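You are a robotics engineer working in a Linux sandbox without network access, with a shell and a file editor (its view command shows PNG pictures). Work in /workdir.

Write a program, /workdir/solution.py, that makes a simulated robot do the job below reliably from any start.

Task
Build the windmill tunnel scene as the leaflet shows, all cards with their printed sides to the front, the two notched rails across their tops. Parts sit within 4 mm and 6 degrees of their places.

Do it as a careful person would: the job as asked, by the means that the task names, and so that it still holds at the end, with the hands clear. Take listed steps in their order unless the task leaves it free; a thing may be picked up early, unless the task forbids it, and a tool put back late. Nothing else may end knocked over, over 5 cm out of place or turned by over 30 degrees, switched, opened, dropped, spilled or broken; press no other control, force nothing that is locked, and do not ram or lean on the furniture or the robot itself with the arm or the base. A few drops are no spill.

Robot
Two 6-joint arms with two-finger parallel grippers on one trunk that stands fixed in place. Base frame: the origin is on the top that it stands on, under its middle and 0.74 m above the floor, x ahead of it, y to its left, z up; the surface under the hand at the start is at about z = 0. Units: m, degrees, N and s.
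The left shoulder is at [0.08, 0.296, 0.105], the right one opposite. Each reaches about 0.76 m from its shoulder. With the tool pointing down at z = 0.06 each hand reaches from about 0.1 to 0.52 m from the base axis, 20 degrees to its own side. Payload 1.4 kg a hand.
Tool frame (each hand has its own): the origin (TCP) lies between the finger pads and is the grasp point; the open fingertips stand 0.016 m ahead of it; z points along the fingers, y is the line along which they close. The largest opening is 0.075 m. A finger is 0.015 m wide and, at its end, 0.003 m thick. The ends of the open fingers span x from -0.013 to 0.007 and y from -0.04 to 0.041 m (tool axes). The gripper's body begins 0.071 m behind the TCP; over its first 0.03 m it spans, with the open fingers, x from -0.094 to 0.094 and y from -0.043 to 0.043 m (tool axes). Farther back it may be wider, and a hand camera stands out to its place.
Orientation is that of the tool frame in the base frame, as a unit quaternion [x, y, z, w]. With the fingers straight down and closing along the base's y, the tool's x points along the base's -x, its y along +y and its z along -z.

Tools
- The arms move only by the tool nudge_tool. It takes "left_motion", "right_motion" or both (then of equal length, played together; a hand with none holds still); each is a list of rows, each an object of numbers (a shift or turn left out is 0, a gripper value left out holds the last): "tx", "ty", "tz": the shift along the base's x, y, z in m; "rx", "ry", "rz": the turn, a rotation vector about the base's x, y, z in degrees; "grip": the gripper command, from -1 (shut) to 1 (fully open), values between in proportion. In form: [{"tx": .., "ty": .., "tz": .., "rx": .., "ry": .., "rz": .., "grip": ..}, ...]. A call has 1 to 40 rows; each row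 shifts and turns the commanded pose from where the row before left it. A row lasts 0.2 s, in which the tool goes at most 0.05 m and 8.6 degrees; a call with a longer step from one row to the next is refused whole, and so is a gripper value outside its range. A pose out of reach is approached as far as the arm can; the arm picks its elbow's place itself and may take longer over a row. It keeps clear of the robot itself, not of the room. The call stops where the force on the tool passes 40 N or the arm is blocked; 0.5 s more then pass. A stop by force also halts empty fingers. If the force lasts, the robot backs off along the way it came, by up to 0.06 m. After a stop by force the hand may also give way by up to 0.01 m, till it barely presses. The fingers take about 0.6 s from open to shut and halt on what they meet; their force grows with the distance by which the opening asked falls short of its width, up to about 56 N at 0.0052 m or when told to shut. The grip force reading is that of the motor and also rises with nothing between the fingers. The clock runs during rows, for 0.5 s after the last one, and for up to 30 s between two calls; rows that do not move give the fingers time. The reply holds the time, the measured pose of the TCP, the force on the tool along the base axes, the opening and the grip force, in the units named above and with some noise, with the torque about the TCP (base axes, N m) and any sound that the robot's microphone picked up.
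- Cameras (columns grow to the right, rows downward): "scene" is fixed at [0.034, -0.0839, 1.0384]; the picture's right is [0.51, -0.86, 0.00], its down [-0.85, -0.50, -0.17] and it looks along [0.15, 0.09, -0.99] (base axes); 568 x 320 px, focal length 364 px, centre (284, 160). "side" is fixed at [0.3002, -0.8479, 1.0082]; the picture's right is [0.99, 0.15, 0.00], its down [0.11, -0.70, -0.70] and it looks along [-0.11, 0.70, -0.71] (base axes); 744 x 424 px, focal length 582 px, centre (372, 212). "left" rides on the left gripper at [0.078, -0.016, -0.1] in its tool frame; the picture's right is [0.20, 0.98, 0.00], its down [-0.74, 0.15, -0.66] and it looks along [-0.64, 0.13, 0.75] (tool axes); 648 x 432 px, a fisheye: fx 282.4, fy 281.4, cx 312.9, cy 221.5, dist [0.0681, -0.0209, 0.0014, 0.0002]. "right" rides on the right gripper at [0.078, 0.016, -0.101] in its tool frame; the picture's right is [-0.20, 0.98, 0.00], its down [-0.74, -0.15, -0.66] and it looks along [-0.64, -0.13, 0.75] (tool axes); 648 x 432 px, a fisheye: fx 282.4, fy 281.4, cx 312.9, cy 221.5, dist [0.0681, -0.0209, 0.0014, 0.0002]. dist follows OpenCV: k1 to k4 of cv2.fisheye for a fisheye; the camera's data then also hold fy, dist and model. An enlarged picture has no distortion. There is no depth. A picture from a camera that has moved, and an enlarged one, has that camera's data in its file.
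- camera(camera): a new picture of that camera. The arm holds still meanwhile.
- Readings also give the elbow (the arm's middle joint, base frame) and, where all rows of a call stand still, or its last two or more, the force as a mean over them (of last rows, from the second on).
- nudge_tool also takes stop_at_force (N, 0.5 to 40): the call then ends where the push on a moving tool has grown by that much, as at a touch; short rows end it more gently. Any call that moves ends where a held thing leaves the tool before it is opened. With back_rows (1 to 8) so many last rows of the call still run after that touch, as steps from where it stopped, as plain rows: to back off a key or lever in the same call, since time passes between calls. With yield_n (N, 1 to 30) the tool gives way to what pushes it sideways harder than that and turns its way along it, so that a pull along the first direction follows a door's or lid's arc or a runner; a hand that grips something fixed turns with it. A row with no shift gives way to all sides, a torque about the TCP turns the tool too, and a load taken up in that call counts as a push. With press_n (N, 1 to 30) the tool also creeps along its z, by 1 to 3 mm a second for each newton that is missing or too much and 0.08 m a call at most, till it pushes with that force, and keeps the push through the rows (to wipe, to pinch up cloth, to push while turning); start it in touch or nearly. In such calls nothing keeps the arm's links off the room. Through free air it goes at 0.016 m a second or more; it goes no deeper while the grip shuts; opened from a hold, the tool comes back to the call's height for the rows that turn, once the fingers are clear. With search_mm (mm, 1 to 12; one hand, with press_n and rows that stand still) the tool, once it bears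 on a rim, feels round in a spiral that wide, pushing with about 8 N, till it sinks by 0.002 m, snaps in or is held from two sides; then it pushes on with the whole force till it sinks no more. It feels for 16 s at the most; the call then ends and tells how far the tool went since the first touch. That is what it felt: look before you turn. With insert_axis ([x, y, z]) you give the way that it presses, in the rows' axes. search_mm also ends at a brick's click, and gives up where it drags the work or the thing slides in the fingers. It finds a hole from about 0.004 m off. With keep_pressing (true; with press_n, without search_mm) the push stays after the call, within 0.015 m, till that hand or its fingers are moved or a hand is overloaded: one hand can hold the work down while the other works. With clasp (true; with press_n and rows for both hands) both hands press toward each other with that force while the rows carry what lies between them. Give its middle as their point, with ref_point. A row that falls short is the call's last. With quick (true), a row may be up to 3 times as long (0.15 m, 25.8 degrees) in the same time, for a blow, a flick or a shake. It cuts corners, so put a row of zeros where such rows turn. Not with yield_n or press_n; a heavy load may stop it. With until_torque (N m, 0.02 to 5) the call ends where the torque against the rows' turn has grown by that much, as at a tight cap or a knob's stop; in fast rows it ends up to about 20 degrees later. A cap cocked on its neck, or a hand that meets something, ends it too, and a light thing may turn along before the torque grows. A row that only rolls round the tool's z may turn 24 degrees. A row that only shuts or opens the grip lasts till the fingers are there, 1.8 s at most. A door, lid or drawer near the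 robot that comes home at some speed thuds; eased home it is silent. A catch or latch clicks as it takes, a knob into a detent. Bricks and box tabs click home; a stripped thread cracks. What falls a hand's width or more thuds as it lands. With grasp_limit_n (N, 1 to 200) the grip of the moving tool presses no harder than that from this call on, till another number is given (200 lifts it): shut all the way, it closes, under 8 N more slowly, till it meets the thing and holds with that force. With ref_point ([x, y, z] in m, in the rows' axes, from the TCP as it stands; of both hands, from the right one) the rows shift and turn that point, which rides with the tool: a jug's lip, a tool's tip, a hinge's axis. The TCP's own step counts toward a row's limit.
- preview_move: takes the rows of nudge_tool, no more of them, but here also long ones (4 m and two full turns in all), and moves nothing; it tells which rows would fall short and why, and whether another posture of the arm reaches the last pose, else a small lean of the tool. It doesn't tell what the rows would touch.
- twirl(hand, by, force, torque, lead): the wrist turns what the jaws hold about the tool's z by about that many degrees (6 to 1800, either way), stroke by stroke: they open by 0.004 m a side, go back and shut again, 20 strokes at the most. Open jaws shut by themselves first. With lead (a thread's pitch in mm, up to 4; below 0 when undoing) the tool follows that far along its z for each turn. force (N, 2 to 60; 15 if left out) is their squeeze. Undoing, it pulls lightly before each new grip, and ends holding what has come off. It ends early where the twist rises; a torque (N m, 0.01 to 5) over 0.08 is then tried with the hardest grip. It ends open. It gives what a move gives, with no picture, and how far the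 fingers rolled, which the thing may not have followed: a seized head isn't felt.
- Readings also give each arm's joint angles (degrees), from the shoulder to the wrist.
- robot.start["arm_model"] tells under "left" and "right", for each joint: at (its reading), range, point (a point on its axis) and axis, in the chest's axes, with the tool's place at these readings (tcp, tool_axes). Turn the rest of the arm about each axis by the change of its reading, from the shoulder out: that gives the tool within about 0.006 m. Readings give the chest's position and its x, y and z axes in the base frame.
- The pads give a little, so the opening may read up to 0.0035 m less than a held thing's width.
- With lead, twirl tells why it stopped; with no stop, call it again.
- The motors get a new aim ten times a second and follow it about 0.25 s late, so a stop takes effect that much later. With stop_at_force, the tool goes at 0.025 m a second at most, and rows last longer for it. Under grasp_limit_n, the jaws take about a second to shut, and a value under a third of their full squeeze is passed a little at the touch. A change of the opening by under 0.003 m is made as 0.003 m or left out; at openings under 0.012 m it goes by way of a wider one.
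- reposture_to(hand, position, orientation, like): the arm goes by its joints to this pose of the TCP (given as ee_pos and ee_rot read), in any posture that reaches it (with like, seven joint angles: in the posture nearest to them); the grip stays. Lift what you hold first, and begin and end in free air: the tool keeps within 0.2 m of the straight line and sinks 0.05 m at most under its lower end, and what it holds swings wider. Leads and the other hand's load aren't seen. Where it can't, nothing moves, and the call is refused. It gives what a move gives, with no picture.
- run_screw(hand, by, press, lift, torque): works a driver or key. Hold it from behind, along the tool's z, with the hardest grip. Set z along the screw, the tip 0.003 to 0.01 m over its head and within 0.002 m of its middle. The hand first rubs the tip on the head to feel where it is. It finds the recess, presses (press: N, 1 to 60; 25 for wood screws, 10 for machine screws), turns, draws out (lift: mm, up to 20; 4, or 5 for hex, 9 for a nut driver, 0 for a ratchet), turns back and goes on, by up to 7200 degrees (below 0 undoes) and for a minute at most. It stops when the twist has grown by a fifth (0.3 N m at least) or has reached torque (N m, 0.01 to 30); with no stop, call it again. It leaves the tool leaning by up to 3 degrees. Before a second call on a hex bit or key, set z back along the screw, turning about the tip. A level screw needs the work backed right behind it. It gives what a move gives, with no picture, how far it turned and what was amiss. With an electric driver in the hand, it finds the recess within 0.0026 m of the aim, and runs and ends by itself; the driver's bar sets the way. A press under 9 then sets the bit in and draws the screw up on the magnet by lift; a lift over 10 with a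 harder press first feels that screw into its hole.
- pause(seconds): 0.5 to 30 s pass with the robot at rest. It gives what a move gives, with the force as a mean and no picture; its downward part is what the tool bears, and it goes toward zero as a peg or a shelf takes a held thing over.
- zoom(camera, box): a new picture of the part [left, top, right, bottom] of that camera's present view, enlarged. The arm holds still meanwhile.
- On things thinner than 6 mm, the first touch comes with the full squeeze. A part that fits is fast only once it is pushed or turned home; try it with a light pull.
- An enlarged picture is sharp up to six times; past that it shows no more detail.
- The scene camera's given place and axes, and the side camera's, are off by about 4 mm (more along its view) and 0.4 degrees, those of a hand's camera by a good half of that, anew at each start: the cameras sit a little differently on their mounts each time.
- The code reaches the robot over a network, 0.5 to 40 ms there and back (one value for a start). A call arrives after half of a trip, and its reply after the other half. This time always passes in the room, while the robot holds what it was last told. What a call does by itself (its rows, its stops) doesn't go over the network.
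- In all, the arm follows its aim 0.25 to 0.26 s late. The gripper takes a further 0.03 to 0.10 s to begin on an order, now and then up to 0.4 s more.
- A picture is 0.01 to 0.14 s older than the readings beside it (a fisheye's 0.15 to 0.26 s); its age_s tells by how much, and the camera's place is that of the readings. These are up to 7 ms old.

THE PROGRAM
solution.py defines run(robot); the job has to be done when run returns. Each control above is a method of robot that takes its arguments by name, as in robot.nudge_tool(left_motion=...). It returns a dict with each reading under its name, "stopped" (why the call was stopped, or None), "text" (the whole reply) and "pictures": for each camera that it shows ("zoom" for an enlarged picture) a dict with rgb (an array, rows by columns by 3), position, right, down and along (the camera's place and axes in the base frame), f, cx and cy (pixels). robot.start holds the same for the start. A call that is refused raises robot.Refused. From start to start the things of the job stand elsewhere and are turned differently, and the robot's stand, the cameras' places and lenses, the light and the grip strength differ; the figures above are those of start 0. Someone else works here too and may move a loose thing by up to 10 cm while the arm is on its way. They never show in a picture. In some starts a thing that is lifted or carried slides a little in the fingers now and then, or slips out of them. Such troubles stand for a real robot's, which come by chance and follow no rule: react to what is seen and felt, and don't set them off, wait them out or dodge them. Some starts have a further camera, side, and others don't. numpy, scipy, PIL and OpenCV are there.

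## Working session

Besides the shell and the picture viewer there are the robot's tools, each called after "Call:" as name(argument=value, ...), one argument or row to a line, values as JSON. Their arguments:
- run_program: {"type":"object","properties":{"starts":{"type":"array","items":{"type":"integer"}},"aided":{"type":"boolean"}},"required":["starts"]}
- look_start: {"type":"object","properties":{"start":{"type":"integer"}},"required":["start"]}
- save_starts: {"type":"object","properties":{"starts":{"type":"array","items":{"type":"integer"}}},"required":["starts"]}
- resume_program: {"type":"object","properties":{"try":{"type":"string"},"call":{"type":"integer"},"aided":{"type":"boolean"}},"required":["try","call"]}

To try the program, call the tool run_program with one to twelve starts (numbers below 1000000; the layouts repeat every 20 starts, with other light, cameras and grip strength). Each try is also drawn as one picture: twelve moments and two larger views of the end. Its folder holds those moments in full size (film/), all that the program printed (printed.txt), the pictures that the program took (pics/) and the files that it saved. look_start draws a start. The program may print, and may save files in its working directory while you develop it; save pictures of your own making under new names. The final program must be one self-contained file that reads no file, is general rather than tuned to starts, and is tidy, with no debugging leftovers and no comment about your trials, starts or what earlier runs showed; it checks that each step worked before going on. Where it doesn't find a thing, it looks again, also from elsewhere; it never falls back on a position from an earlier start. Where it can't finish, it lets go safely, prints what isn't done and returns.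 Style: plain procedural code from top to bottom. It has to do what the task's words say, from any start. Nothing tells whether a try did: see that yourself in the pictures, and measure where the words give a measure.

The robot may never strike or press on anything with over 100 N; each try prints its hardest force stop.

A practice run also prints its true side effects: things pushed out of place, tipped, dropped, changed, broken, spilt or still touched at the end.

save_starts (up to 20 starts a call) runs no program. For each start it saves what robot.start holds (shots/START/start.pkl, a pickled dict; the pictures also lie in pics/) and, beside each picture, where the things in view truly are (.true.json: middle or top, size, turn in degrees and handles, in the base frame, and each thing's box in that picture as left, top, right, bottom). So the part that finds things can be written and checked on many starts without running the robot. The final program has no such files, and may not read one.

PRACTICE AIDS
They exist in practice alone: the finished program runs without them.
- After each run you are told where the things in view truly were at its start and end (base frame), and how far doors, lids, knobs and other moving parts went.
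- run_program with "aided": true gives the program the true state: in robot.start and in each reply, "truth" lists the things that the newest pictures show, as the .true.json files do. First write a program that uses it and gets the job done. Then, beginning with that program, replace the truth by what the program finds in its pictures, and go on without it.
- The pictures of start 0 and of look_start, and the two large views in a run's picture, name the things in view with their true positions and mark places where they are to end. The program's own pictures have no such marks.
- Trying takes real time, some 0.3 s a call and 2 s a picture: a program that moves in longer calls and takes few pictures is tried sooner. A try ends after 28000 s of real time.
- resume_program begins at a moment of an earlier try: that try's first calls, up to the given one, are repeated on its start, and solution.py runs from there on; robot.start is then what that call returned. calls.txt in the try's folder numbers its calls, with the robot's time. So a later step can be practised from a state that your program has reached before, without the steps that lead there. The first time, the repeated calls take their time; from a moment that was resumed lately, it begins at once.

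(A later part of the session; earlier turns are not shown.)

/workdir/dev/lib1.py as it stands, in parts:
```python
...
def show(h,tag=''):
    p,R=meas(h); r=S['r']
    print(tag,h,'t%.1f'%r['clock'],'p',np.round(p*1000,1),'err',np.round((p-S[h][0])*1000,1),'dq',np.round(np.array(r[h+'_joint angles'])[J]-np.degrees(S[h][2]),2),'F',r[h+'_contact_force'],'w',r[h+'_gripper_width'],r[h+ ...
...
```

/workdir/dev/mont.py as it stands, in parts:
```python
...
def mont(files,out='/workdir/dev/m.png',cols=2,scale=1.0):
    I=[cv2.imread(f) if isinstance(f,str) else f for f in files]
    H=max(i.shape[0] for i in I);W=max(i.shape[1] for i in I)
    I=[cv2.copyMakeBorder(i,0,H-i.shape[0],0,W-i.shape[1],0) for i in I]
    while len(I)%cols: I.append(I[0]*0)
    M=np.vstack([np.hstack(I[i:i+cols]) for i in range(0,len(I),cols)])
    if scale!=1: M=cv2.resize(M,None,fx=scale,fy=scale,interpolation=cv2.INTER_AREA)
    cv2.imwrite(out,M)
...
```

Call:
run_program(
  starts=[2],
  aided=true,
)

```text
start 2: the program ran to its end; ended at 150 s after 138 calls; force stops 0; side effects: none; picture: runs/007_start2/film.png
truly, at the start (base frame, m): slotted base middle [0.382, 0.072, 0.012], turned -89.0 degrees; cream arch card middle [0.422, 0.277, 0.063], turned -87.0 degrees; pink tulip card middle [0.363, -0.132, 0.063], turned -103.0 degrees; yellow fence card middle [0.35, 0.273, 0.063], turned -87.0 degrees; green tree card middle [0.398, -0.14, 0.063], turned -103.0 degrees; red windmill card middle [0.328, -0.124, 0.063], turned -103.0 degrees; blue sky card middle [0.386, 0.275, 0.063], turned -87.0 degrees; white title card middle [0.291, -0.116, 0.023], turned -103.0 degrees; battery tea light middle [0.176, -0.065, 0.018], turned -136.0 degrees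; notched top rail middle [0.194, 0.3, 0.012], turned 32.0 degrees; notched top rail middle [0.288, 0.28, 0.012], turned 178.0 degrees; card rack middle [0.388, 0.275, 0.01], turned -87.0 degrees; spacing stick middle [0.36, -0.29, 0.007], turned 0.0 degrees; spacing stick middle [0.36, -0.345, 0.007], turned 0.0 degrees; letter d block middle [0.365, -0.417, 0.012], turned -90.0 degrees; letter t block middle [0.44, -0.417, 0.012], turned -90.0 degrees
truly, at the end (base frame, m): slotted base middle [0.382, 0.072, 0.012], turned -89.0 degrees; cream arch card middle [0.422, 0.277, 0.063], turned -87.0 degrees; pink tulip card middle [0.363, -0.132, 0.063], turned -103.0 degrees; yellow fence card middle [0.35, 0.273, 0.063], turned -87.0 degrees; green tree card middle [0.398, -0.14, 0.063], turned -103.0 degrees; red windmill card middle [0.328, -0.124, 0.063], turned -103.0 degrees; blue sky card middle [0.385, 0.275, 0.063], turned -87.0 degrees; white title card middle [0.291, -0.116, 0.023], turned -103.0 degrees; battery tea light middle [0.176, -0.065, 0.018], turned -136.0 degrees; notched top rail middle [0.194, 0.3, 0.012], turned 32.0 degrees; notched top rail middle [0.288, 0.28, 0.012], turned 178.0 degrees; spacing stick middle [0.36, -0.29, 0.007], turned 0.0 degrees; spacing stick middle [0.36, -0.345, 0.007], turned 0.0 degrees; letter d block middle [0.365, -0.417, 0.012], turned -90.0 degrees; letter t block middle [0.44, -0.417, 0.012], turned -90.0 degrees; letter n block middle [0.29, -0.417, 0.012], turned -90.0 degrees
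 left t1.8 p [339.7 300.4 220.2] err [-0.3  0.4  0.2] dq [-0.18  0.34 -0.46  0.53 -0.29 -0.08] F [3.6, -0.8, 3.7] w 0.075 0.0  
 left t6.3 p [348.3 102.  121. ] err [-1.7  2.   1. ] dq [-0.15 -0.94  1.   -0.45 -0.1   0.55] F [-1.6, 2.7, -0.4] w 0.075 0.1  
dither left t12.0 p [349.5 101.2 119.7] err [-0.5  1.2 -0.3] dq [-0.15 -0.14  0.1   0.15 -0.1  -0.05] F [-0.7, 1.0, -0.4] w 0.075 0.0  
dither left t17.7 p [351.3 100.1 122.1] err [1.3 0.1 2.1] dq [-0.05 -0.04 -0.4   0.15  0.1  -0.15] F [0.4, -0.9, 1.2] w 0.075 0.1  
dither left t23.4 p [349.3 100.2 119.9] err [-0.7  0.2 -0.1] dq [-0.05 -0.24  0.2  -0.05 -0.2   0.15] F [0.2, -0.6, -0.6] w 0.075 0.1  
dither left t29.1 p [350.4  99.1 118.6] err [ 0.4 -0.9 -1.4] dq [ 0.05  0.36 -0.1  -0.05 -0.1   0.05] F [1.6, -1.3, 1.0] w 0.075 0.0  
0 [ 0.3  0.6  0.7  1.3  1.1  1.   0.6  0.2 -0.4 -0.6 -1.1 -1.4 -1.2 -1.1 -0.8 -0.3] others std [0.87 0.05 0.12 0.14 0.05 0.07]
1 [ 0.3  0.4  0.8  0.9  0.9  0.9  0.8  0.8  0.6  0.3 -0.2 -0.4 -0.5 -0.5 -0.5 -0.4] others std [0.06 0.56 0.12 0.18 0.   0.08]
2 [-0.1  0.7  0.7  1.3  1.3  0.9  0.9 -0.  -0.3 -0.5 -0.9 -1.2 -1.2 -1.  -0.6 -0.1] others std [0.06 0.12 0.84 0.13 0.02 0.1 ]
3 [ 0.5  1.   1.4  1.4  1.4  0.9  0.4  0.4 -0.2 -0.7 -1.2 -1.2 -1.2 -0.6 -0.6 -0.3] others std [0.05 0.   0.07 0.93 0.03 0.03]
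4 [-0.   0.4  0.7  0.9  0.9  0.9  0.6  0.2 -0.1 -0.4 -0.8 -1.5 -1.4 -1.3 -0.9 -0.6] others std [0.05 0.02 0.12 0.17 0.83 0.  ]
5 [ 0.1  0.6  0.7  1.3  1.2  0.8  0.5  0.2 -0.  -0.6 -0.7 -1.4 -1.4 -1.2 -1.1 -0.3] others std [0.07 0.   0.   0.06 0.06 0.88]
 left t117.5 p [350.8  99.5 119.9] err [ 0.8 -0.5 -0.1] dq [-0.05 -0.04 -0.   -0.15 -0.3  -0.25] F [0.5, -0.4, -0.1] w 0.075 0.0  
 left t122.7 p [377.1  79.7 121.9] err [-2.9 -0.3  1.9] dq [ 0.1  -1.01  0.97 -0.36 -0.6   0.2 ] F [-6.3, 5.0, -3.5] w 0.075 0.1  
 left t128.0 p [332.6  60.  127.2] err [ 2.6 -0.  -2.8] dq [-0.11  0.93 -0.66  0.23  0.25 -0.17] F [4.6, -3.5, 2.4] w 0.075 0.1  
 left t133.4 p [378.7 100.1 145.3] err [-1.3  0.1 -4.7] dq [ 0.31  0.27  0.48 -0.19  0.5   0.48] F [4.9, -2.1, 2.0] w 0.075 0.1  
 left t139.8 p [298.4 100.6 140.2] err [-1.6  0.6  0.2] dq [-0.14 -0.83  0.85 -0.51 -0.6  -0.44] F [-2.9, 3.5, -2.4] w 0.075 0.0  
 left t145.6 p [357.7  68.7 143. ] err [-2.3 -1.3  3. ] dq [ 0.27 -0.2  -0.52  0.6  -0.38 -0.18] F [-6.2, 2.9, -3.1] w 0.075 0.1
```

```bash
cd /workdir
mkdir -p src; cat > src/a_geo.py <<'E'
"""Builds the windmill tunnel scene: tea light, six scene cards, two rails, title card.

The scene camera finds the parts roughly. A hand camera then fits the parts' known shapes to its
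picture, which steers every grasp and every insertion and shows afterwards whether it worked.
Lengths are in metres and angles in radians; a pose is a 4 x 4 matrix.
"""
import cv2
import numpy as np
from scipy.spatial import ConvexHull
from scipy.spatial.transform import Rotation

MM = 0.001
DEG = np.pi / 180
X, Y, Z = np.eye(3)


# ---------------------------------------------------------------- poses

def shift(x=0.0, y=0.0, z=0.0):
    T = np.eye(4)
    T[:3, 3] = x, y, z
    return T


def turn(axis, angle, about=(0, 0, 0)):
    """Turn about a unit axis through a point; an array of angles gives an array of poses."""
    a = np.asarray(angle, float)[..., None, None]
    K = np.array([[0, -axis[2], axis[1]], [axis[2], 0, -axis[0]], [-axis[1], axis[0], 0]])
    T = np.zeros(a.shape[:-2] + (4, 4))
    T[..., :3, :3] = np.eye(3) + np.sin(a) * K + (1 - np.cos(a)) * (K @ K)
    T[..., :3, 3] = about - T[..., :3, :3] @ np.asarray(about, float)
    T[..., 3, 3] = 1
    return T


def frame(axes, origin):
    """The pose with these x, y and z axes, made exactly square."""
    T = shift(*origin)
    T[:3, :3] = Rotation.from_matrix(np.array(axes, float).T).as_matrix()
    return T


def on_table(x, y, yaw):
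    return shift(x, y) @ turn(Z, yaw)


def inv(T):
    return np.linalg.inv(T)


def moved(T, points):
    return np.asarray(points) @ np.swapaxes(T[..., :3, :3], -1, -2) + (T[..., None, :3, 3] if T.ndim > 2 else T[:3, 3])


def rotvec(T):
    return Rotation.from_matrix(T[..., :3, :3]).as_rotvec()


def yaw_of(T):
    return np.arctan2(T[1, 0], T[0, 0])


def between(A, B, s):
    T = shift(*(A[:3, 3] + s * (B[:3, 3] - A[:3, 3])))
    T[:3, :3] = A[:3, :3] @ Rotation.from_rotvec(s * rotvec(inv(A) @ B)).as_matrix()
    return T


def unit(v):
    return v / (np.linalg.norm(v, axis=-1, keepdims=True) + 1e-12)


def wrap(angle):
    return (angle + np.pi) % (2 * np.pi) - np.pi

E
cat > src/b_arm.py <<'E'

# ---------------------------------------------------------------- arm kinematics

JOINTS = [0, 1, 3, 4, 5, 6]                             # the third of the seven readings is fixed
SQUARE = np.array([0, 0, 90, 90, 90, 0]) * DEG          # upper arm upright, tool straight down


def link_poses(arm, q):
    """For joint angles (..., 6): how each of the six links has moved from the model's posture."""
    T, links = np.eye(4), []
    for i in range(6):
        T = T @ turn(arm["axis"][i], q[..., i] - arm["at"][i], arm["point"][i])
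        links.append(T)
    return links


def forward(arm, q):
    return link_poses(arm, q)[-1] @ arm["tool"]


def make_arm(start, side):
    """The arm's model, restated for the square posture."""
    model = start["arm_model"][side]
    chest = frame(start["chest axes"], start["chest position"])
    arm = dict(side=side, at=np.radians(model["at"])[JOINTS], limits=np.radians(model["range"])[JOINTS],
               axis=unit(np.array(model["axis"])[JOINTS] @ chest[:3, :3].T),
               point=moved(chest, np.array(model["point"])[JOINTS]),
               tool=chest @ frame(model["tool_axes"], model["tcp"]))
    links = link_poses(arm, SQUARE)
    arm.update(command=arm["at"].copy(), at=SQUARE, tool=links[-1] @ arm["tool"],
               axis=np.array([np.round(T[:3, :3] @ a) for T, a in zip(links, arm["axis"])]),
               point=np.array([moved(T, p) for T, p in zip(links, arm["point"])]))
    arm["tool"][:3, :3] = np.round(arm["tool"][:3, :3])
    arm["point"][:, 1] = arm["tool"][1, 3] = arm["point"][0, 1]
    arm["point"][5, 2] = arm["point"][4, 2]
    return arm


def inverse(arm, T):
    """Joint angles for tool poses (..., 4, 4), whatever their limits; NaN where the arm is too short."""
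    foot, shoulder, elbow, pitch, _, wrist = arm["point"]
    sign = arm["axis"].sum(axis=1)
    w = T[..., :3, :3] @ moved(inv(arm["tool"]), wrist) + T[..., :3, 3] - foot
    azimuth = np.arctan2(w[..., 1], w[..., 0])
    R = turn(Z, -azimuth)[..., :3, :3] @ T[..., :3, :3] @ arm["tool"][:3, :3].T
    tip = np.arctan2(R[..., 0, 2], R[..., 2, 2])
    lean = np.arcsin(np.clip(-R[..., 1, 2], -1, 1))
    roll = np.arctan2(R[..., 1, 0], R[..., 1, 1])
    upper, fore, hand = [v[2] + 1j * v[0] for v in (elbow - shoulder, pitch - elbow, wrist - pitch)]
    goal = (w[..., 2] + foot[2] - shoulder[2] + 1j * (np.hypot(w[..., 0], w[..., 1]) + foot[0] - shoulder[0])
            - hand * np.exp(1j * tip))
    cosine = (abs(goal) ** 2 - abs(upper) ** 2 - abs(fore) ** 2) / (2 * abs(upper) * abs(fore))
    bend = np.arccos(np.where(abs(cosine) < 1, cosine, np.nan)) - np.angle(fore / upper)
    lift = np.angle(goal) - np.angle(upper + fore * np.exp(1j * np.nan_to_num(bend)))
    return SQUARE + sign * np.stack([azimuth, lift, bend, tip - lift - bend, lean, roll], axis=-1)


def slack(arm, q):
    """How far the joints are from their nearest limit; negative beyond it."""
    room = np.minimum(q - arm["limits"][:, 0], arm["limits"][:, 1] - q)
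    return np.nan_to_num(room, nan=-1.0).min(axis=-1)

E
cat > dev/truth.py <<'E'
import json,glob,pickle,numpy as np,sys
def things(s):
    T={}
    for f in glob.glob(f'/workdir/shots/{s%20}/pics/*.true.json'):
        for t in json.load(open(f))['things']:
            T[(t['name'],tuple(t['centre']))]=t
    return list(T.values())
def start(s): return pickle.load(open(f'/workdir/shots/{s}/start.pkl','rb'))
def load(*mods):
    g={}
    fs=sorted(glob.glob('/workdir/src/*.py'))
    if mods: fs=[f for f in fs if f.split('/')[-1][0] in mods[0]]
    for f in fs: exec(compile(open(f).read(),f,'exec'),g)
    return g
E
cd dev; cat > feas.py <<'E'
from truth import *
globals().update(load('ab'))
np.set_printoptions(precision=1,suppress=True,linewidth=200)
st=start(0);A={h:make_arm(st,h) for h in('left','right')}
for h in A:
    q=np.radians([20,10,70,60,100,-40.]);print(np.degrees(inverse(A[h],forward(A[h],q))-q),forward(A[h],A[h]['command'])[:3,3]*1000)
def grasp(s,th,gy,gz):
    z=np.array([0,np.sin(th),-np.cos(th)]);y=s*X
    return frame([np.cross(y,z),y,z],[0,gy,gz])
slots=dict(blue=44,red=22,green=0,yellow=-22,pink=-44,cream=-66,white=-95)
for s in range(20):
    th=things(s);b=[t for t in th if t['name']=='slotted base'][0]
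    B=on_table(*b['centre'][:2],(b['yaw']+90)*DEG)
    line='%2d '%s
    for c,sx in slots.items():
        t=[t for t in th if t['name'].startswith(c) and t['name'].endswith('card')][0]
        P=on_table(*t['centre'][:2],(t['yaw']+90)*DEG)@shift(z=0.005);Q=B@shift(sx*MM,0,0.010)
        res=[]
        for h in A:
            for sg in(1,-1):
                for a in range(-80,81,10):
                    hw,hh=(0.065,0.116) if c!='white' else (0.035,0.036)
                    for gy in ([-0.85,-0.4,0,0.4,0.85] if abs(a)<=40 else [-0.85*np.sign(a)]):
                        G=grasp(sg,a*DEG,gy*hw,hh-(0.009 if c!='white' else -0.004))
                        q=inverse(A[h],np.array([P@G,shift(z=0.018)@P@G,Q@G,shift(z=0.02)@Q@G]))
                        m=slack(A[h],q).min()/DEG
                        res.append((m>5,-abs(a) if m>5 else m,m,h[0],sg,a,gy))
        r=max(res);line+='| %s%+d %3d %4.1f%s'%(r[3],r[4],r[5],r[2],' ' if r[0] else '!')
    print(line)
E
python3 feas.py
```

```text
[-0.  0.  0. -0. -0. -0.] [387.2 221.2 127.9]
[ 0.  0.  0. -0.  0.  0.] [ 396.5 -295.8  127.1]
 0 | l-1   0  7.3 | l+1 -20 15.5 | l+1 -20 16.8 | l+1   0  8.6 | l+1 -20 18.5 | l+1   0  9.7 | r-1   0  6.3 
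 1 | l-1   0  8.0 | r-1  20 11.6 | r-1  20 15.1 | l-1   0  9.8 | r-1  20 19.9 | l+1   0  9.4 | l+1   0  7.1 
 2 | l-1 -10  9.3 | l+1 -20  7.9 | r-1  20 10.3 | l+1   0  5.5 | r-1  20 17.1 | l+1   0  7.9 | r-1   0 10.2 
 3 | l+1   0  8.5 | r-1  10  8.7 | r-1  10  8.1 | l+1   0  9.9 | r-1  10 12.0 | r-1  60 36.1 | r-1   0 13.7 
 4 | l+1   0  8.0 | l+1 -10  6.4 | l+1 -20 10.6 | l+1   0  9.8 | l+1 -20 16.8 | l+1   0  7.1 | l+1   0  7.2 
 5 | l+1 -10 10.6 | r-1  10  5.7 | r-1  10  8.6 | l+1   0  8.1 | r-1  10 12.6 | l+1   0  7.8 | r-1   0 20.2 
 6 | l-1   0  9.9 | l-1   0  5.9 | r-1  20 18.0 | l+1   0  9.9 | l-1 -10  7.4 | l+1   0  9.9 | l+1   0 19.1 
 7 | l-1   0  8.6 | l-1 -30 -11.7!| r+1 -20 -8.3!| l+1   0  7.8 | r-1 -10 -15.7!| l+1  10  5.9 | l+1 -10 -2.6!
 8 | l-1   0  7.2 | l+1 -20 15.9 | l+1 -30 17.7 | l+1   0  8.3 | l+1 -20 11.4 | l+1   0  6.6 | l+1   0  8.6 
 9 | l-1   0  6.8 | r-1  20  5.2 | r-1  20 10.6 | l+1   0  8.8 | r-1  20 17.3 | l+1   0  6.4 | r-1   0  9.0 
10 | l-1 -10  5.7 | l+1 -20 14.0 | l+1 -20 11.3 | l+1   0  5.3 | l+1 -20 16.1 | l+1 -40  6.3 | r-1   0  8.8 
11 | l-1   0  6.4 | r-1  20 13.1 | r-1  10  7.3 | l+1   0  7.3 | r-1  10 11.6 | l+1   0  8.8 | r-1   0 15.3 
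12 | l+1   0  5.9 | l+1 -20 17.5 | r-1  20 11.7 | l+1   0  9.1 | r-1  10  5.3 | l+1   0  7.4 | r-1   0 11.0 
13 | l+1 -10  5.1 | r-1  30 13.8 | r-1  30 18.9 | l+1   0  7.3 | r-1  20 13.6 | r-1  80 27.6 | r-1   0  7.2 
14 | l-1 -10  7.3 | l+1 -20 10.1 | l+1 -30 20.9 | l+1   0  5.5 | l+1 -30 23.9 | l+1   0  5.5 | r-1  10 18.2 
15 | l-1   0  6.1 | l-1 -20  8.9 | r-1  30 20.9 | l+1   0  8.7 | r-1  20 13.3 | r-1  80 19.9 | l+1   0 13.3 
16 | l-1   0  5.6 | r-1  20  8.0 | r-1  20 12.4 | l+1   0  8.2 | r-1  10  5.8 | l+1   0  6.4 | r-1   0 11.2 
17 | l-1  20  7.1 | r+1 -40  5.5 | r-1 -10 -7.0!| l+1   0  5.1 | r-1 -20 -3.9!| l-1  40  4.3!| r-1 -30 -0.7!
18 | l-1   0  8.1 | l+1 -20 13.2 | r-1  20  8.5 | l+1   0  9.0 | r-1  10  8.1 | l+1   0  7.9 | r-1   0 10.7 
19 | l-1   0  7.9 | l-1 -10  7.8 | r-1  20  8.7 | l-1   0  9.9 | l-1 -10  7.0 | l+1   0  9.7 | l+1   0 15.7 
```

```bash
cd /workdir
cat > src/c_shapes.py <<'E'

# ---------------------------------------------------------------- the kit's shapes
# Every part has its origin in the middle of its underside, z up and x toward the back of the scene.

ORDER = ["blue", "red", "green", "yellow", "pink", "cream"]         # from the back slot forward
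SLOT_X = dict(zip(ORDER + ["title"], np.array([44, 22, 0, -22, -44, -66, -95]) * MM))
BASE_TOP, BASE_FLOOR = 24 * MM, 10 * MM
RACK_TOP, RACK_FLOOR, RACK_PITCH = 19 * MM, 5 * MM, 36 * MM
CARD_W, CARD_H, CARD_T = 130 * MM, 116 * MM, 3 * MM
TITLE_W, TITLE_H, TITLE_T = 70 * MM, 36 * MM, 2 * MM
RAIL_L, RAIL_H, RAIL_T, RAIL_Y = 136 * MM, 24 * MM, 12 * MM, 45 * MM
LIGHT_R, LIGHT_H, RECESS_X, RECESS_R = 19 * MM, 17 * MM, 82 * MM, 19.7 * MM
CHAMFER = 1.5 * MM
OUTLINE, LIP = 0, 1             # kinds of edge: between two faces of a part, or round a dark opening


def box_corners(low, high):
    return np.array([[x, y, z] for x in (low[0], high[0]) for y in (low[1], high[1]) for z in (low[2], high[2])])


def prism_edges(ring, across, thickness, closed=True):
    """Edges (end, end, normal, normal, kind) of a flat part; its ring has the material on its left."""
    ring, half, edges = np.array(ring, float), across * thickness / 2, []
    sides = list(zip(ring, np.roll(ring, -1, axis=0)))[:None if closed else -1]
    normals = [unit(np.cross(b - a, across)) for a, b in sides]
    for i, (a, b) in enumerate(sides):
        edges += [(a + s * half, b + s * half, normals[i], s * across, OUTLINE) for s in (-1, 1)]
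        if (closed or i) and np.cross(normals[i - 1], normals[i]) @ across > 0.4:
            edges.append((a - half, a + half, normals[i - 1], normals[i], OUTLINE))
    return edges


def block_edges(length, width, height):
    ring = [(x * length / 2, y * width / 2, height / 2) for x, y in ((-1, -1), (1, -1), (1, 1), (-1, 1))]
    return prism_edges(ring, Z, height)


def lip_edges(ring):
    """Edges round an opening in a level top; the second normal points into the opening."""
    ring = np.array(ring, float)
    return [(a, b, Z, unit(np.cross(Z, b - a)), LIP) for a, b in zip(ring, np.roll(ring, -1, axis=0))]


def slot_edges(x, length, width, top):
    return lip_edges([(x + i * width / 2, j * length / 2, top - CHAMFER) for i, j in ((-1, -1), (1, -1), (1, 1), (-1, 1))])


def circle(radius, z, x=0.0, n=20):
    a = np.arange(n) * 2 * np.pi / n
    return np.stack([x + radius * np.cos(a), radius * np.sin(a), z + 0 * a], axis=1)


def make_shape(edges, low, high, colour, probes=(), piece=14 * MM):
    """Cuts the edges into short pieces. Probes are points that show the part's colour."""
    rows = []
    for a, b, n1, n2, kind in edges:
        n = max(1, round(np.linalg.norm(b - a) / piece))
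        rows += [np.r_[a + (b - a) * (i + 0.5) / n, (b - a) / n / 2, n1, n2, kind] for i in range(n)]
    return dict(pieces=np.array(rows), low=np.array(low, float), high=np.array(high, float), colour=colour,
                probes=np.array(probes, float).reshape(-1, 3))


def base_shape():
    edges, probes = block_edges(0.218, 0.152, BASE_TOP), []
    for name, x in SLOT_X.items():
        length, width = (TITLE_W, TITLE_T) if name == "title" else (CARD_W, CARD_T)
        edges += slot_edges(x, length + 1.6 * MM, width + 0.6 * MM, BASE_TOP)
    edges += lip_edges(circle(RECESS_R, BASE_TOP - CHAMFER, RECESS_X, 12))
    probes = [(x, y, BASE_TOP) for x in np.arange(-99, 100, 22) * MM for y in np.linspace(-70, 70, 5) * MM]
    return make_shape(edges, (-0.109, -0.076, 0), (0.109, 0.076, BASE_TOP), "brown", probes, 20 * MM)


def rack_shape(slots):
    length = slots * RACK_PITCH - 8 * MM
    return make_shape(block_edges(length, 0.148, RACK_TOP), (-length / 2, -0.074, 0), (length / 2, 0.074, RACK_TOP),
                      None, piece=18 * MM)


def card_shape(colour):
    w, h = CARD_W / 2, CARD_H
    notch = [(7.5 * MM, h), (6.4 * MM, h - 4 * MM), (-6.4 * MM, h - 4 * MM), (-7.5 * MM, h)]
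    ring = [(-w, 0), (w, 0), (w, h)] + [(c + y, z) for c in (RAIL_Y, -RAIL_Y) for y, z in notch] + [(-w, h)]
    probes = ([(0, y * MM, h - 9 * MM) for y in range(-60, 61, 10)]
              + [(0, y * MM, z * MM) for y in (-59, 59) for z in range(26, 100, 12)])
    return make_shape(prism_edges([(0, y, z) for y, z in ring], X, CARD_T), (-CARD_T / 2, -w, 0), (CARD_T / 2, w, h),
                      colour, probes)


def title_shape():
    w, h = TITLE_W / 2, TITLE_H
    edges = prism_edges([(0, -w, 0), (0, w, 0), (0, w, h), (0, -w, h)], X, TITLE_T)
    return make_shape(edges, (-TITLE_T / 2, -w, 0), (TITLE_T / 2, w, h), "white",
                      [(0, y * MM, h - 2 * MM) for y in range(-30, 31, 6)], 8 * MM)


def rail_shape():
    notch = [(-5.5, 0), (-1.8, 5), (-1.8, 9.5), (1.8, 9.5), (1.8, 5), (5.5, 0)]
    ring = [(-68, 0)] + [(c + x, z) for c in range(-55, 56, 22) for x, z in notch] + [(68, 0), (68, 24), (-68, 24)]
    return make_shape(prism_edges([(x * MM, 0, z * MM) for x, z in ring], -Y, RAIL_T),
                      (-RAIL_L / 2, -RAIL_T / 2, 0), (RAIL_L / 2, RAIL_T / 2, RAIL_H), None, piece=12 * MM)


def light_shape():
    r = LIGHT_R
    return make_shape(prism_edges(circle(r * 1.01, LIGHT_H / 2), Z, LIGHT_H), (-r, -r, 0), (r, r, LIGHT_H), "white",
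                      circle(r * 0.7, LIGHT_H, n=10), 20 * MM)


def thing(name, shape, T):
    return dict(name=name, shape=shape, T=T)


# The finger, seen from the side: distance from its tip, its thickness, and its far edge along the tool's x.
FINGER = np.array([[0, 2.5, -8], [12, 4.5, -19], [25, 7.5, -31], [35, 11, -39], [45, 15, -49], [57, 20, -62],
                   [70, 26, -94], [88, 28, -99]]) * MM
TIP = 16 * MM


def hand_hulls(opening):
    """Convex pieces of the gripper in the tool frame, as corner points."""
    hulls = [box_corners((-0.1, -0.047, -0.097), (0.007, 0.047, -0.073))]
    for s in (-1, 1):
        for part in (FINGER[:3], FINGER[2:6], FINGER[5:]):
            hulls.append(np.array([(x, s * (opening / 2 + y), TIP - d) for d, thick, far in part
                                   for x in (far, 7 * MM) for y in (0, thick)]))
    return hulls

E
cat > src/d_fit.py <<'E'

# ---------------------------------------------------------------- pictures and shape fitting

# Colours as (log red/green, log green/blue), with their spreads.
COLOURS = dict(blue=((-0.45, -0.42), (0.28, 0.25)), red=((1.05, 0.22), (0.22, 0.16)),
               green=((-0.35, 0.72), (0.25, 0.28)), yellow=((0.28, 1.30), (0.14, 0.36)),
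               pink=((0.50, -0.02), (0.22, 0.15)), cream=((0.17, 0.33), (0.08, 0.12)),
               white=((0.10, 0.20), (0.09, 0.14)), brown=((0.47, 0.33), (0.14, 0.13)))


def make_view(picture):
    rgb = cv2.GaussianBlur(picture["rgb"].astype(np.float32), (0, 0), 0.8)
    r, g, b = cv2.split(np.log(rgb + 6))
    return dict(T=frame([picture["right"], picture["down"], picture["along"]], picture["position"]),
                f=picture["f"], centre=np.array([picture["cx"], picture["cy"]]) - 0.5, rgb=picture["rgb"],
                size=np.array(rgb.shape[1::-1]), tone=cv2.merge([(r + g + b) / 3, r - g, g - b]), maps={})


def project(view, points):
    c = (points - view["T"][:3, 3]) @ view["T"][:3, :3]
    return view["centre"] + view["f"] * c[..., :2] / np.maximum(c[..., 2:], 0.01)


def within(view, uv, border=3):
    return ((uv > border) & (uv < view["size"] - 1 - border)).all(axis=-1)


def sample(image, uv):
    flat = uv.reshape(-1, uv.shape[-2], 2).astype(np.float32)
    return cv2.remap(image, flat, None, cv2.INTER_LINEAR, borderMode=cv2.BORDER_REPLICATE).reshape(
        uv.shape[:-1] + image.shape[2:])


def likeness(view, colour):
    """A picture, 0 to 1, of how well each pixel has that colour."""
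    if colour not in view["maps"]:
        middle, spread = COLOURS[colour]
        off = (view["tone"][..., 1:] - np.float32(middle)) / np.float32(spread)
        view["maps"][colour] = 1 / (1 + ((off ** 2).sum(axis=-1) / 2.5) ** 2)
    return view["maps"][colour]


def edge_maps(view, blur):
    """Eight pictures of the sharp edges, by their direction, each spread out by blur pixels."""
    if ("edges", blur) not in view["maps"]:
        gx, gy = [cv2.Sobel(view["tone"], cv2.CV_32F, i, 1 - i, scale=1 / 8) for i in (1, 0)]
        xx, yy, xy = (gx * gx).sum(axis=-1), (gy * gy).sum(axis=-1), (gx * gy).sum(axis=-1)
        strength = (xx + yy) / (xx + yy + 0.04 ** 2)
        twice = np.arctan2(2 * xy, xx - yy)
        disc = cv2.getStructuringElement(cv2.MORPH_ELLIPSE, (blur | 1, blur | 1))
        maps = [cv2.GaussianBlur(cv2.dilate(strength * np.maximum(np.cos(twice - k * np.pi / 4), 0) ** 2, disc),
                                 (0, 0), blur / 2) for k in range(8)]
        view["maps"]["edges", blur] = np.array([m - 0.7 * cv2.blur(m, (12 * blur + 1,) * 2) for m in maps])
    return view["maps"]["edges", blur]


def solid(T, corners, grow=0.0):
    """The planes of a convex piece that can hide other things."""
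    planes = ConvexHull(moved(T, corners)).equations
    planes[:, 3] -= grow
    return planes


def solid_of(item, grow=0.0):
    return solid(item["T"], box_corners(item["shape"]["low"], item["shape"]["high"]), grow)


def hidden(eye, points, solids):
    blocked = np.zeros(len(points), bool)
    for planes in solids:
        start, slope = planes[:, :3] @ eye + planes[:, 3], (points - eye) @ planes[:, :3].T
        t = -start / np.where(slope == 0, 1e-12, slope)
        enter, leave = np.where(slope < 0, t, 0).max(axis=1), np.where(slope >= 0, t, 1).min(axis=1)
        blocked |= np.maximum(enter, 0) < np.minimum(leave, 1) - 1e-6
    return blocked


def visible_pieces(view, items, solids):
    """The edge pieces of these things that the picture should show."""
    eye, found = view["T"][:3, 3], []
    own = [solid_of(item, 0.3 * MM) for item in items]
    for i, item in enumerate(items):
        rows, R = item["shape"]["pieces"], item["T"][:3, :3]
        p, half, n1, n2 = moved(item["T"], rows[:, :3]), rows[:, 3:6] @ R.T, rows[:, 6:9] @ R.T, rows[:, 9:12] @ R.T
        lip, ray = rows[:, 12] == LIP, unit(eye - p)
        f1, f2 = (n1 * ray).sum(axis=1), (n2 * ray).sum(axis=1)
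        ends = project(view, np.stack([p - half, p + half]))
        normal = unit((ends[1] - ends[0]) @ [[0, 1], [-1, 0]])
        outward = np.where(lip[:, None], -n2, n1 + n2)
        facing = np.sign(((project(view, p + 0.1 * MM * outward) - project(view, p)) * normal).sum(axis=1))
        crease = ~lip & (np.minimum(f1, f2) > 0)
        use = np.where(lip, (f1 > 0.3) & (f2 > -f1), np.maximum(f1, f2) > 0)
        use &= within(view, ends).all(axis=0) & (np.linalg.norm(ends[1] - ends[0], axis=1) > 3)
        # Where a face is seen edge on, its two edges merge; keep the outer one.
        use &= ~crease | (np.minimum(f1, f2) > 0.04) & (abs((n1 * n2).sum(axis=1)) < 0.9)
        for end in (-0.7, 0.7):
            use[use] = ~hidden(eye, (p + end * half + 0.6 * MM * ray)[use], solids + own[:i] + own[i + 1:])
        weight = np.where(lip, np.where(f2 < 0.03, 1.0, 0.3), np.where(crease, 0.5, 1.0))
        found.append(np.c_[rows[:, :6], facing, lip, crease, weight, np.full(len(p), i)][use])
    rows = np.vstack(found)
    return dict(middle=rows[:, :3], half=rows[:, 3:6], facing=rows[:, 6], lip=rows[:, 7] > 0, crease=rows[:, 8] > 0,
                weight=rows[:, 9], owner=rows[:, 10].astype(int))


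def freedom(F, shifts, turns, members):
    """Lets the things numbered in members move together, by these spreads along and about F's axes."""
    return dict(F=F, spread=np.r_[np.ones(3) * shifts, np.ones(3) * turns], members=list(members))


def displacement(free, z):
    d = z * free["spread"]
    D = shift(*d[:3])
    D[:3, :3] = cv2.Rodrigues(d[3:])[0]
    return free["F"] @ D @ inv(free["F"])


def poses_at(items, freedoms, z):
    poses = np.array([item["T"] for item in items])
    for free, part in zip(freedoms, z.reshape(-1, 6)):
        poses[free["members"]] = displacement(free, part) @ poses[free["members"]]
    return poses


def placed(poses, owner, points):
    return np.einsum("nij,nj->ni", poses[owner, :3, :3], points) + poses[owner, :3, 3]


def pixel_rates(view, freedoms, owner, points):
    """How each point moves in the picture with each freedom: (points, 2, freedoms)."""
    rates = []
    for free in freedoms:
        axes, arm = free["F"][:3, :3].T, points - free["F"][:3, 3]
        motion = np.concatenate([axes[:, None] + 0 * arm, np.cross(axes[:, None], arm)])
        rates.append(motion * free["spread"][:, None, None] * np.isin(owner, free["members"])[:, None])
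    return ((project(view, points + 1e-3 * np.concatenate(rates)) - project(view, points)) * 1e3).transpose(1, 2, 0)


def find_edges(view, items, pieces, poses, reach):
    """Looks across each piece for edges: their strength at each offset in pixels, from -reach to reach."""
    owner = pieces["owner"]
    p = placed(poses, owner, pieces["middle"])
    uv = project(view, p)
    along = project(view, placed(poses, owner, pieces["middle"] + pieces["half"])) - uv
    normal = unit(along @ [[0, 1], [-1, 0]]) * pieces["facing"][:, None]
    across = np.arange(-reach - 3, reach + 4)
    grid = (uv[:, None, None] + np.linspace(-0.7, 0.7, 7)[:, None, None] * along[:, None, None]
            + across[:, None] * normal[:, None, None])
    tone = sample(view["tone"], grid).mean(axis=1)
    slope = (tone[:, 4:-2] - tone[:, 2:-4]) / 2
    strength = np.linalg.norm(slope, axis=-1)
    strength[pieces["lip"]] = np.maximum(slope[pieces["lip"], :, 0], 0)
    for i, item in enumerate(items):
        mine = (owner == i) & ~pieces["lip"]
        if item["shape"]["colour"] and mine.any():
            like = sample(likeness(view, item["shape"]["colour"]), grid[mine]).mean(axis=1)
            inner, outer = np.maximum(like[:, :-6], like[:, 1:-5]), like[:, 6:]
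            fits = np.where(pieces["crease"][mine, None], np.minimum(inner, outer) * 2, 0.25 + (inner - outer) * 2)
            strength[mine] *= np.clip(fits, 0.1, 1)
    return p, normal, strength * within(view, uv)[:, None]


def refine(view, items, freedoms, pieces, z, widths):
    """Pulls the pieces onto the nearest edges, ever more strictly. Gives z, each piece's match, z's covariance."""
    for width in widths:
        reach = int(2.5 * width + 2)
        p, normal, strength = find_edges(view, items, pieces, poses_at(items, freedoms, z), reach)
        rates = np.einsum("ni,nik->nk", normal, pixel_rates(view, freedoms, pieces["owner"], p))
        left, middle, right = strength[:, :-2], strength[:, 1:-1], strength[:, 2:]
        peak = (middle > left) & (middle >= right)
        offset = np.arange(1 - reach, reach) + peak * 0.5 * (left - right) / np.minimum(left + right - 2 * middle, -1e-9)
        sure = peak * middle ** 2 / (middle ** 2 + 0.015 ** 2)
        step = np.zeros_like(z)
        for _ in range(3):
            near = sure * np.exp(-0.5 * ((offset - (rates @ step)[:, None]) / width) ** 2)
            vote = near * np.sqrt(middle)
            aim = (vote * offset).sum(axis=1) / (vote.sum(axis=1) + 1e-12)
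            weight = near.max(axis=1) * pieces["weight"] / (0.5 * width + 0.3) ** 2
            normal_matrix = rates.T @ (rates * weight[:, None]) + np.eye(len(z))
            step = np.linalg.solve(normal_matrix, rates.T @ (weight * aim) - z)
        z = z + step
    return z, near.max(axis=1), inv(normal_matrix)


def rough_starts(view, items, freedoms, pieces, solids, count):
    """Tries many displacements on blurred edge and colour pictures; gives the best distinct ones."""
    rng, poses = np.random.default_rng(0), np.array([item["T"] for item in items])
    pick = rng.permutation(len(pieces["owner"]))[:220]
    owner = pieces["owner"][pick]
    points = placed(poses, owner, pieces["middle"][pick])
    along = project(view, placed(poses, owner, (pieces["middle"] + pieces["half"])[pick])) - project(view, points)
    layer = np.round(np.arctan2(along[:, 0], -along[:, 1]) * 8 / np.pi).astype(int) % 8
    weight, colours = pieces["weight"][pick], []
    own = [solid_of(item) for item in items]
    for i, item in enumerate(items):
        probes = moved(item["T"], item["shape"]["probes"])
        probes = probes[within(view, project(view, probes)) & ~hidden(view["T"][:3, 3], probes, solids + own[:i] + own[i + 1:])]
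        if len(probes):
            points, owner = np.vstack([points, probes]), np.r_[owner, [i] * len(probes)]
            layer, weight = np.r_[layer, [8 + len(colours)] * len(probes)], np.r_[weight, [0.7] * len(probes)]
            colours.append(likeness(view, item["shape"]["colour"]))
    uv = project(view, points).astype(np.float32)
    rates = pixel_rates(view, freedoms, owner, points).reshape(2 * len(uv), -1).astype(np.float32)
    metric = rates.T @ rates / len(uv)
    # Only the directions that move the picture are searched.
    size, directions = np.linalg.eigh(metric)
    directions, size = directions[:, size > 1], np.sqrt(size[size > 1])
    if not len(size):
        return [np.zeros(len(metric))]
    z = rng.standard_normal((6000 if size.max() > 12 else 1500, len(size))) * 1.15
    for blur in (9, 5, 3):
        maps = np.concatenate([edge_maps(view, blur)] + [cv2.GaussianBlur(c, (0, 0), blur / 2)[None] for c in colours])
        for _ in range(2):
            at = uv + ((z @ directions.T).astype(np.float32) @ rates.T).reshape(len(z), -1, 2)
            at = np.clip(at + 0.5, 0, view["size"] - 1).astype(np.int32)
            score = maps[layer, at[..., 1], at[..., 0]] @ weight - 0.3 * (z ** 2).sum(axis=1)
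            best = []
            for _ in range(6 * count):
                best.append(z[score.argmax()])
                score[np.linalg.norm((z - best[-1]) * size, axis=1) < blur] = -np.inf
            best = np.array(best)
            z = np.repeat(best, 40, axis=0)
            z = np.vstack([best, z + rng.standard_normal(z.shape) * np.minimum(0.6 * blur / size, 0.6)])
    return list(best[:count] @ directions.T)


def fit(view, items, freedoms, solids=(), starts=5):
    """Fits the things to the picture. Gives their poses, how well each matches (0 to 1) and each freedom's move."""
    solids, z = list(solids), np.zeros(6 * len(freedoms))
    pieces = visible_pieces(view, items, solids)
    if len(pieces["owner"]) > 5:
        tries = [refine(view, items, freedoms, pieces, start, (4, 2.5, 1.5, 1))
                 for start in [z] + (rough_starts(view, items, freedoms, pieces, solids, starts) if starts else [])]
        z = max(tries, key=lambda t: t[1] @ pieces["weight"] - 0.3 * t[0] @ t[0])[0]
        pieces = visible_pieces(view, [dict(item, T=T) for item, T in zip(items, poses_at(items, freedoms, z))], solids)
    match, covariance = np.zeros(len(pieces["owner"])), np.eye(len(z))
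    if len(match) > 5:
        z, match, covariance = refine(view, items, freedoms, pieces, z, (2, 1.3, 1, 1))
    seen = np.bincount(pieces["owner"], pieces["weight"], len(items))
    good = np.bincount(pieces["owner"], pieces["weight"] * match, len(items))
    return dict(poses=poses_at(items, freedoms, z), match=good / (seen + 1), seen=seen, z=z, covariance=covariance,
                moves=[displacement(free, part) for free, part in zip(freedoms, z.reshape(-1, 6))],
                pieces=pieces, piece_match=match)

E
cat > dev/draw.py <<'E'
import cv2,numpy as np
def overlay(g,view,res,scale=1,text=''):
    im=np.ascontiguousarray(view['rgb'][...,::-1])
    im=cv2.resize(im,None,fx=scale,fy=scale,interpolation=cv2.INTER_CUBIC) if scale!=1 else im.copy()
    P=res['pieces']
    if len(P['owner']):
        a=g['project'](view,g['placed'](res['poses'],P['owner'],P['middle']-0.7*P['half']));b=g['project'](view,g['placed'](res['poses'],P['owner'],P['middle']+0.7*P['half']))
        for u,v,m in zip(a,b,res['piece_match']):
            c=(0,255,0) if m>0.6 else (255,200,0) if m>0.25 else (255,0,255)
            cv2.line(im,tuple(np.int32(((u+.5)*scale-.5)*16)),tuple(np.int32(((v+.5)*scale-.5)*16)),c,1,cv2.LINE_AA,4)
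    t=text+' '+' '.join('%.2f'%m for m in res['match'])
    cv2.putText(im,t,(3,14),0,.5,(0,0,0),3);cv2.putText(im,t,(3,14),0,.5,(255,255,255),1)
    return im
E
cd dev; cat > t1.py <<'E'
from truth import *
import time
g=load('abcd');globals().update(g)
from draw import overlay;from mont import mont
np.set_printoptions(precision=2,suppress=True,linewidth=200)
out=[]
for f,B,h in [('004_start1/003_zleft',on_table(.325,.128,-4*DEG),'left'),('004_start1/005_zleft',on_table(.325,.128,-4*DEG),'left'),('004_start1/007_zleft',on_table(.325,.128,-4*DEG),'left'),('005_start2/022_zleft',on_table(.382,.072,1*DEG),'left')]:
    r=pickle.load(open('../runs/%s.pkl'%f,'rb'));v=make_view(r['pictures']['zoom']);l=r['last']
    tool=shift(*l[h+'_ee_pos']);tool[:3,:3]=Rotation.from_quat(l[h+'_ee_rot']).as_matrix()
    t=time.time()
    res=fit(v,[thing('base',base_shape(),B)],[freedom(tool,8*MM,3*DEG,[0])],[solid(tool,c,2*MM) for c in hand_hulls(0.075)])
    E=inv(res['moves'][0])
    print(time.time()-t,res['match'],res['seen'],'tcp err',((E@tool)[:3,3]-tool[:3,3])*1000,rotvec(E)/DEG)
    out.append(overlay(g,v,res))
mont(out)
E
python3 t1.py
```

```text
0.41590332984924316 [0.73] [101.3] tcp err [-5.01 11.96 -2.37] [0.34 1.93 2.88]
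0.26517152786254883 [0.8] [35.2] tcp err [-4.84 10.92 -0.97] [1.45 2.28 2.97]
0.24123620986938477 [0.58] [9.8] tcp err [-6.23  0.43 -3.92] [ 0.14 -0.22  2.8 ]
0.29709386825561523 [0.75] [117.5] tcp err [-0.88 -7.04  0.23] [ 1.16 -2.61 -0.05]
```

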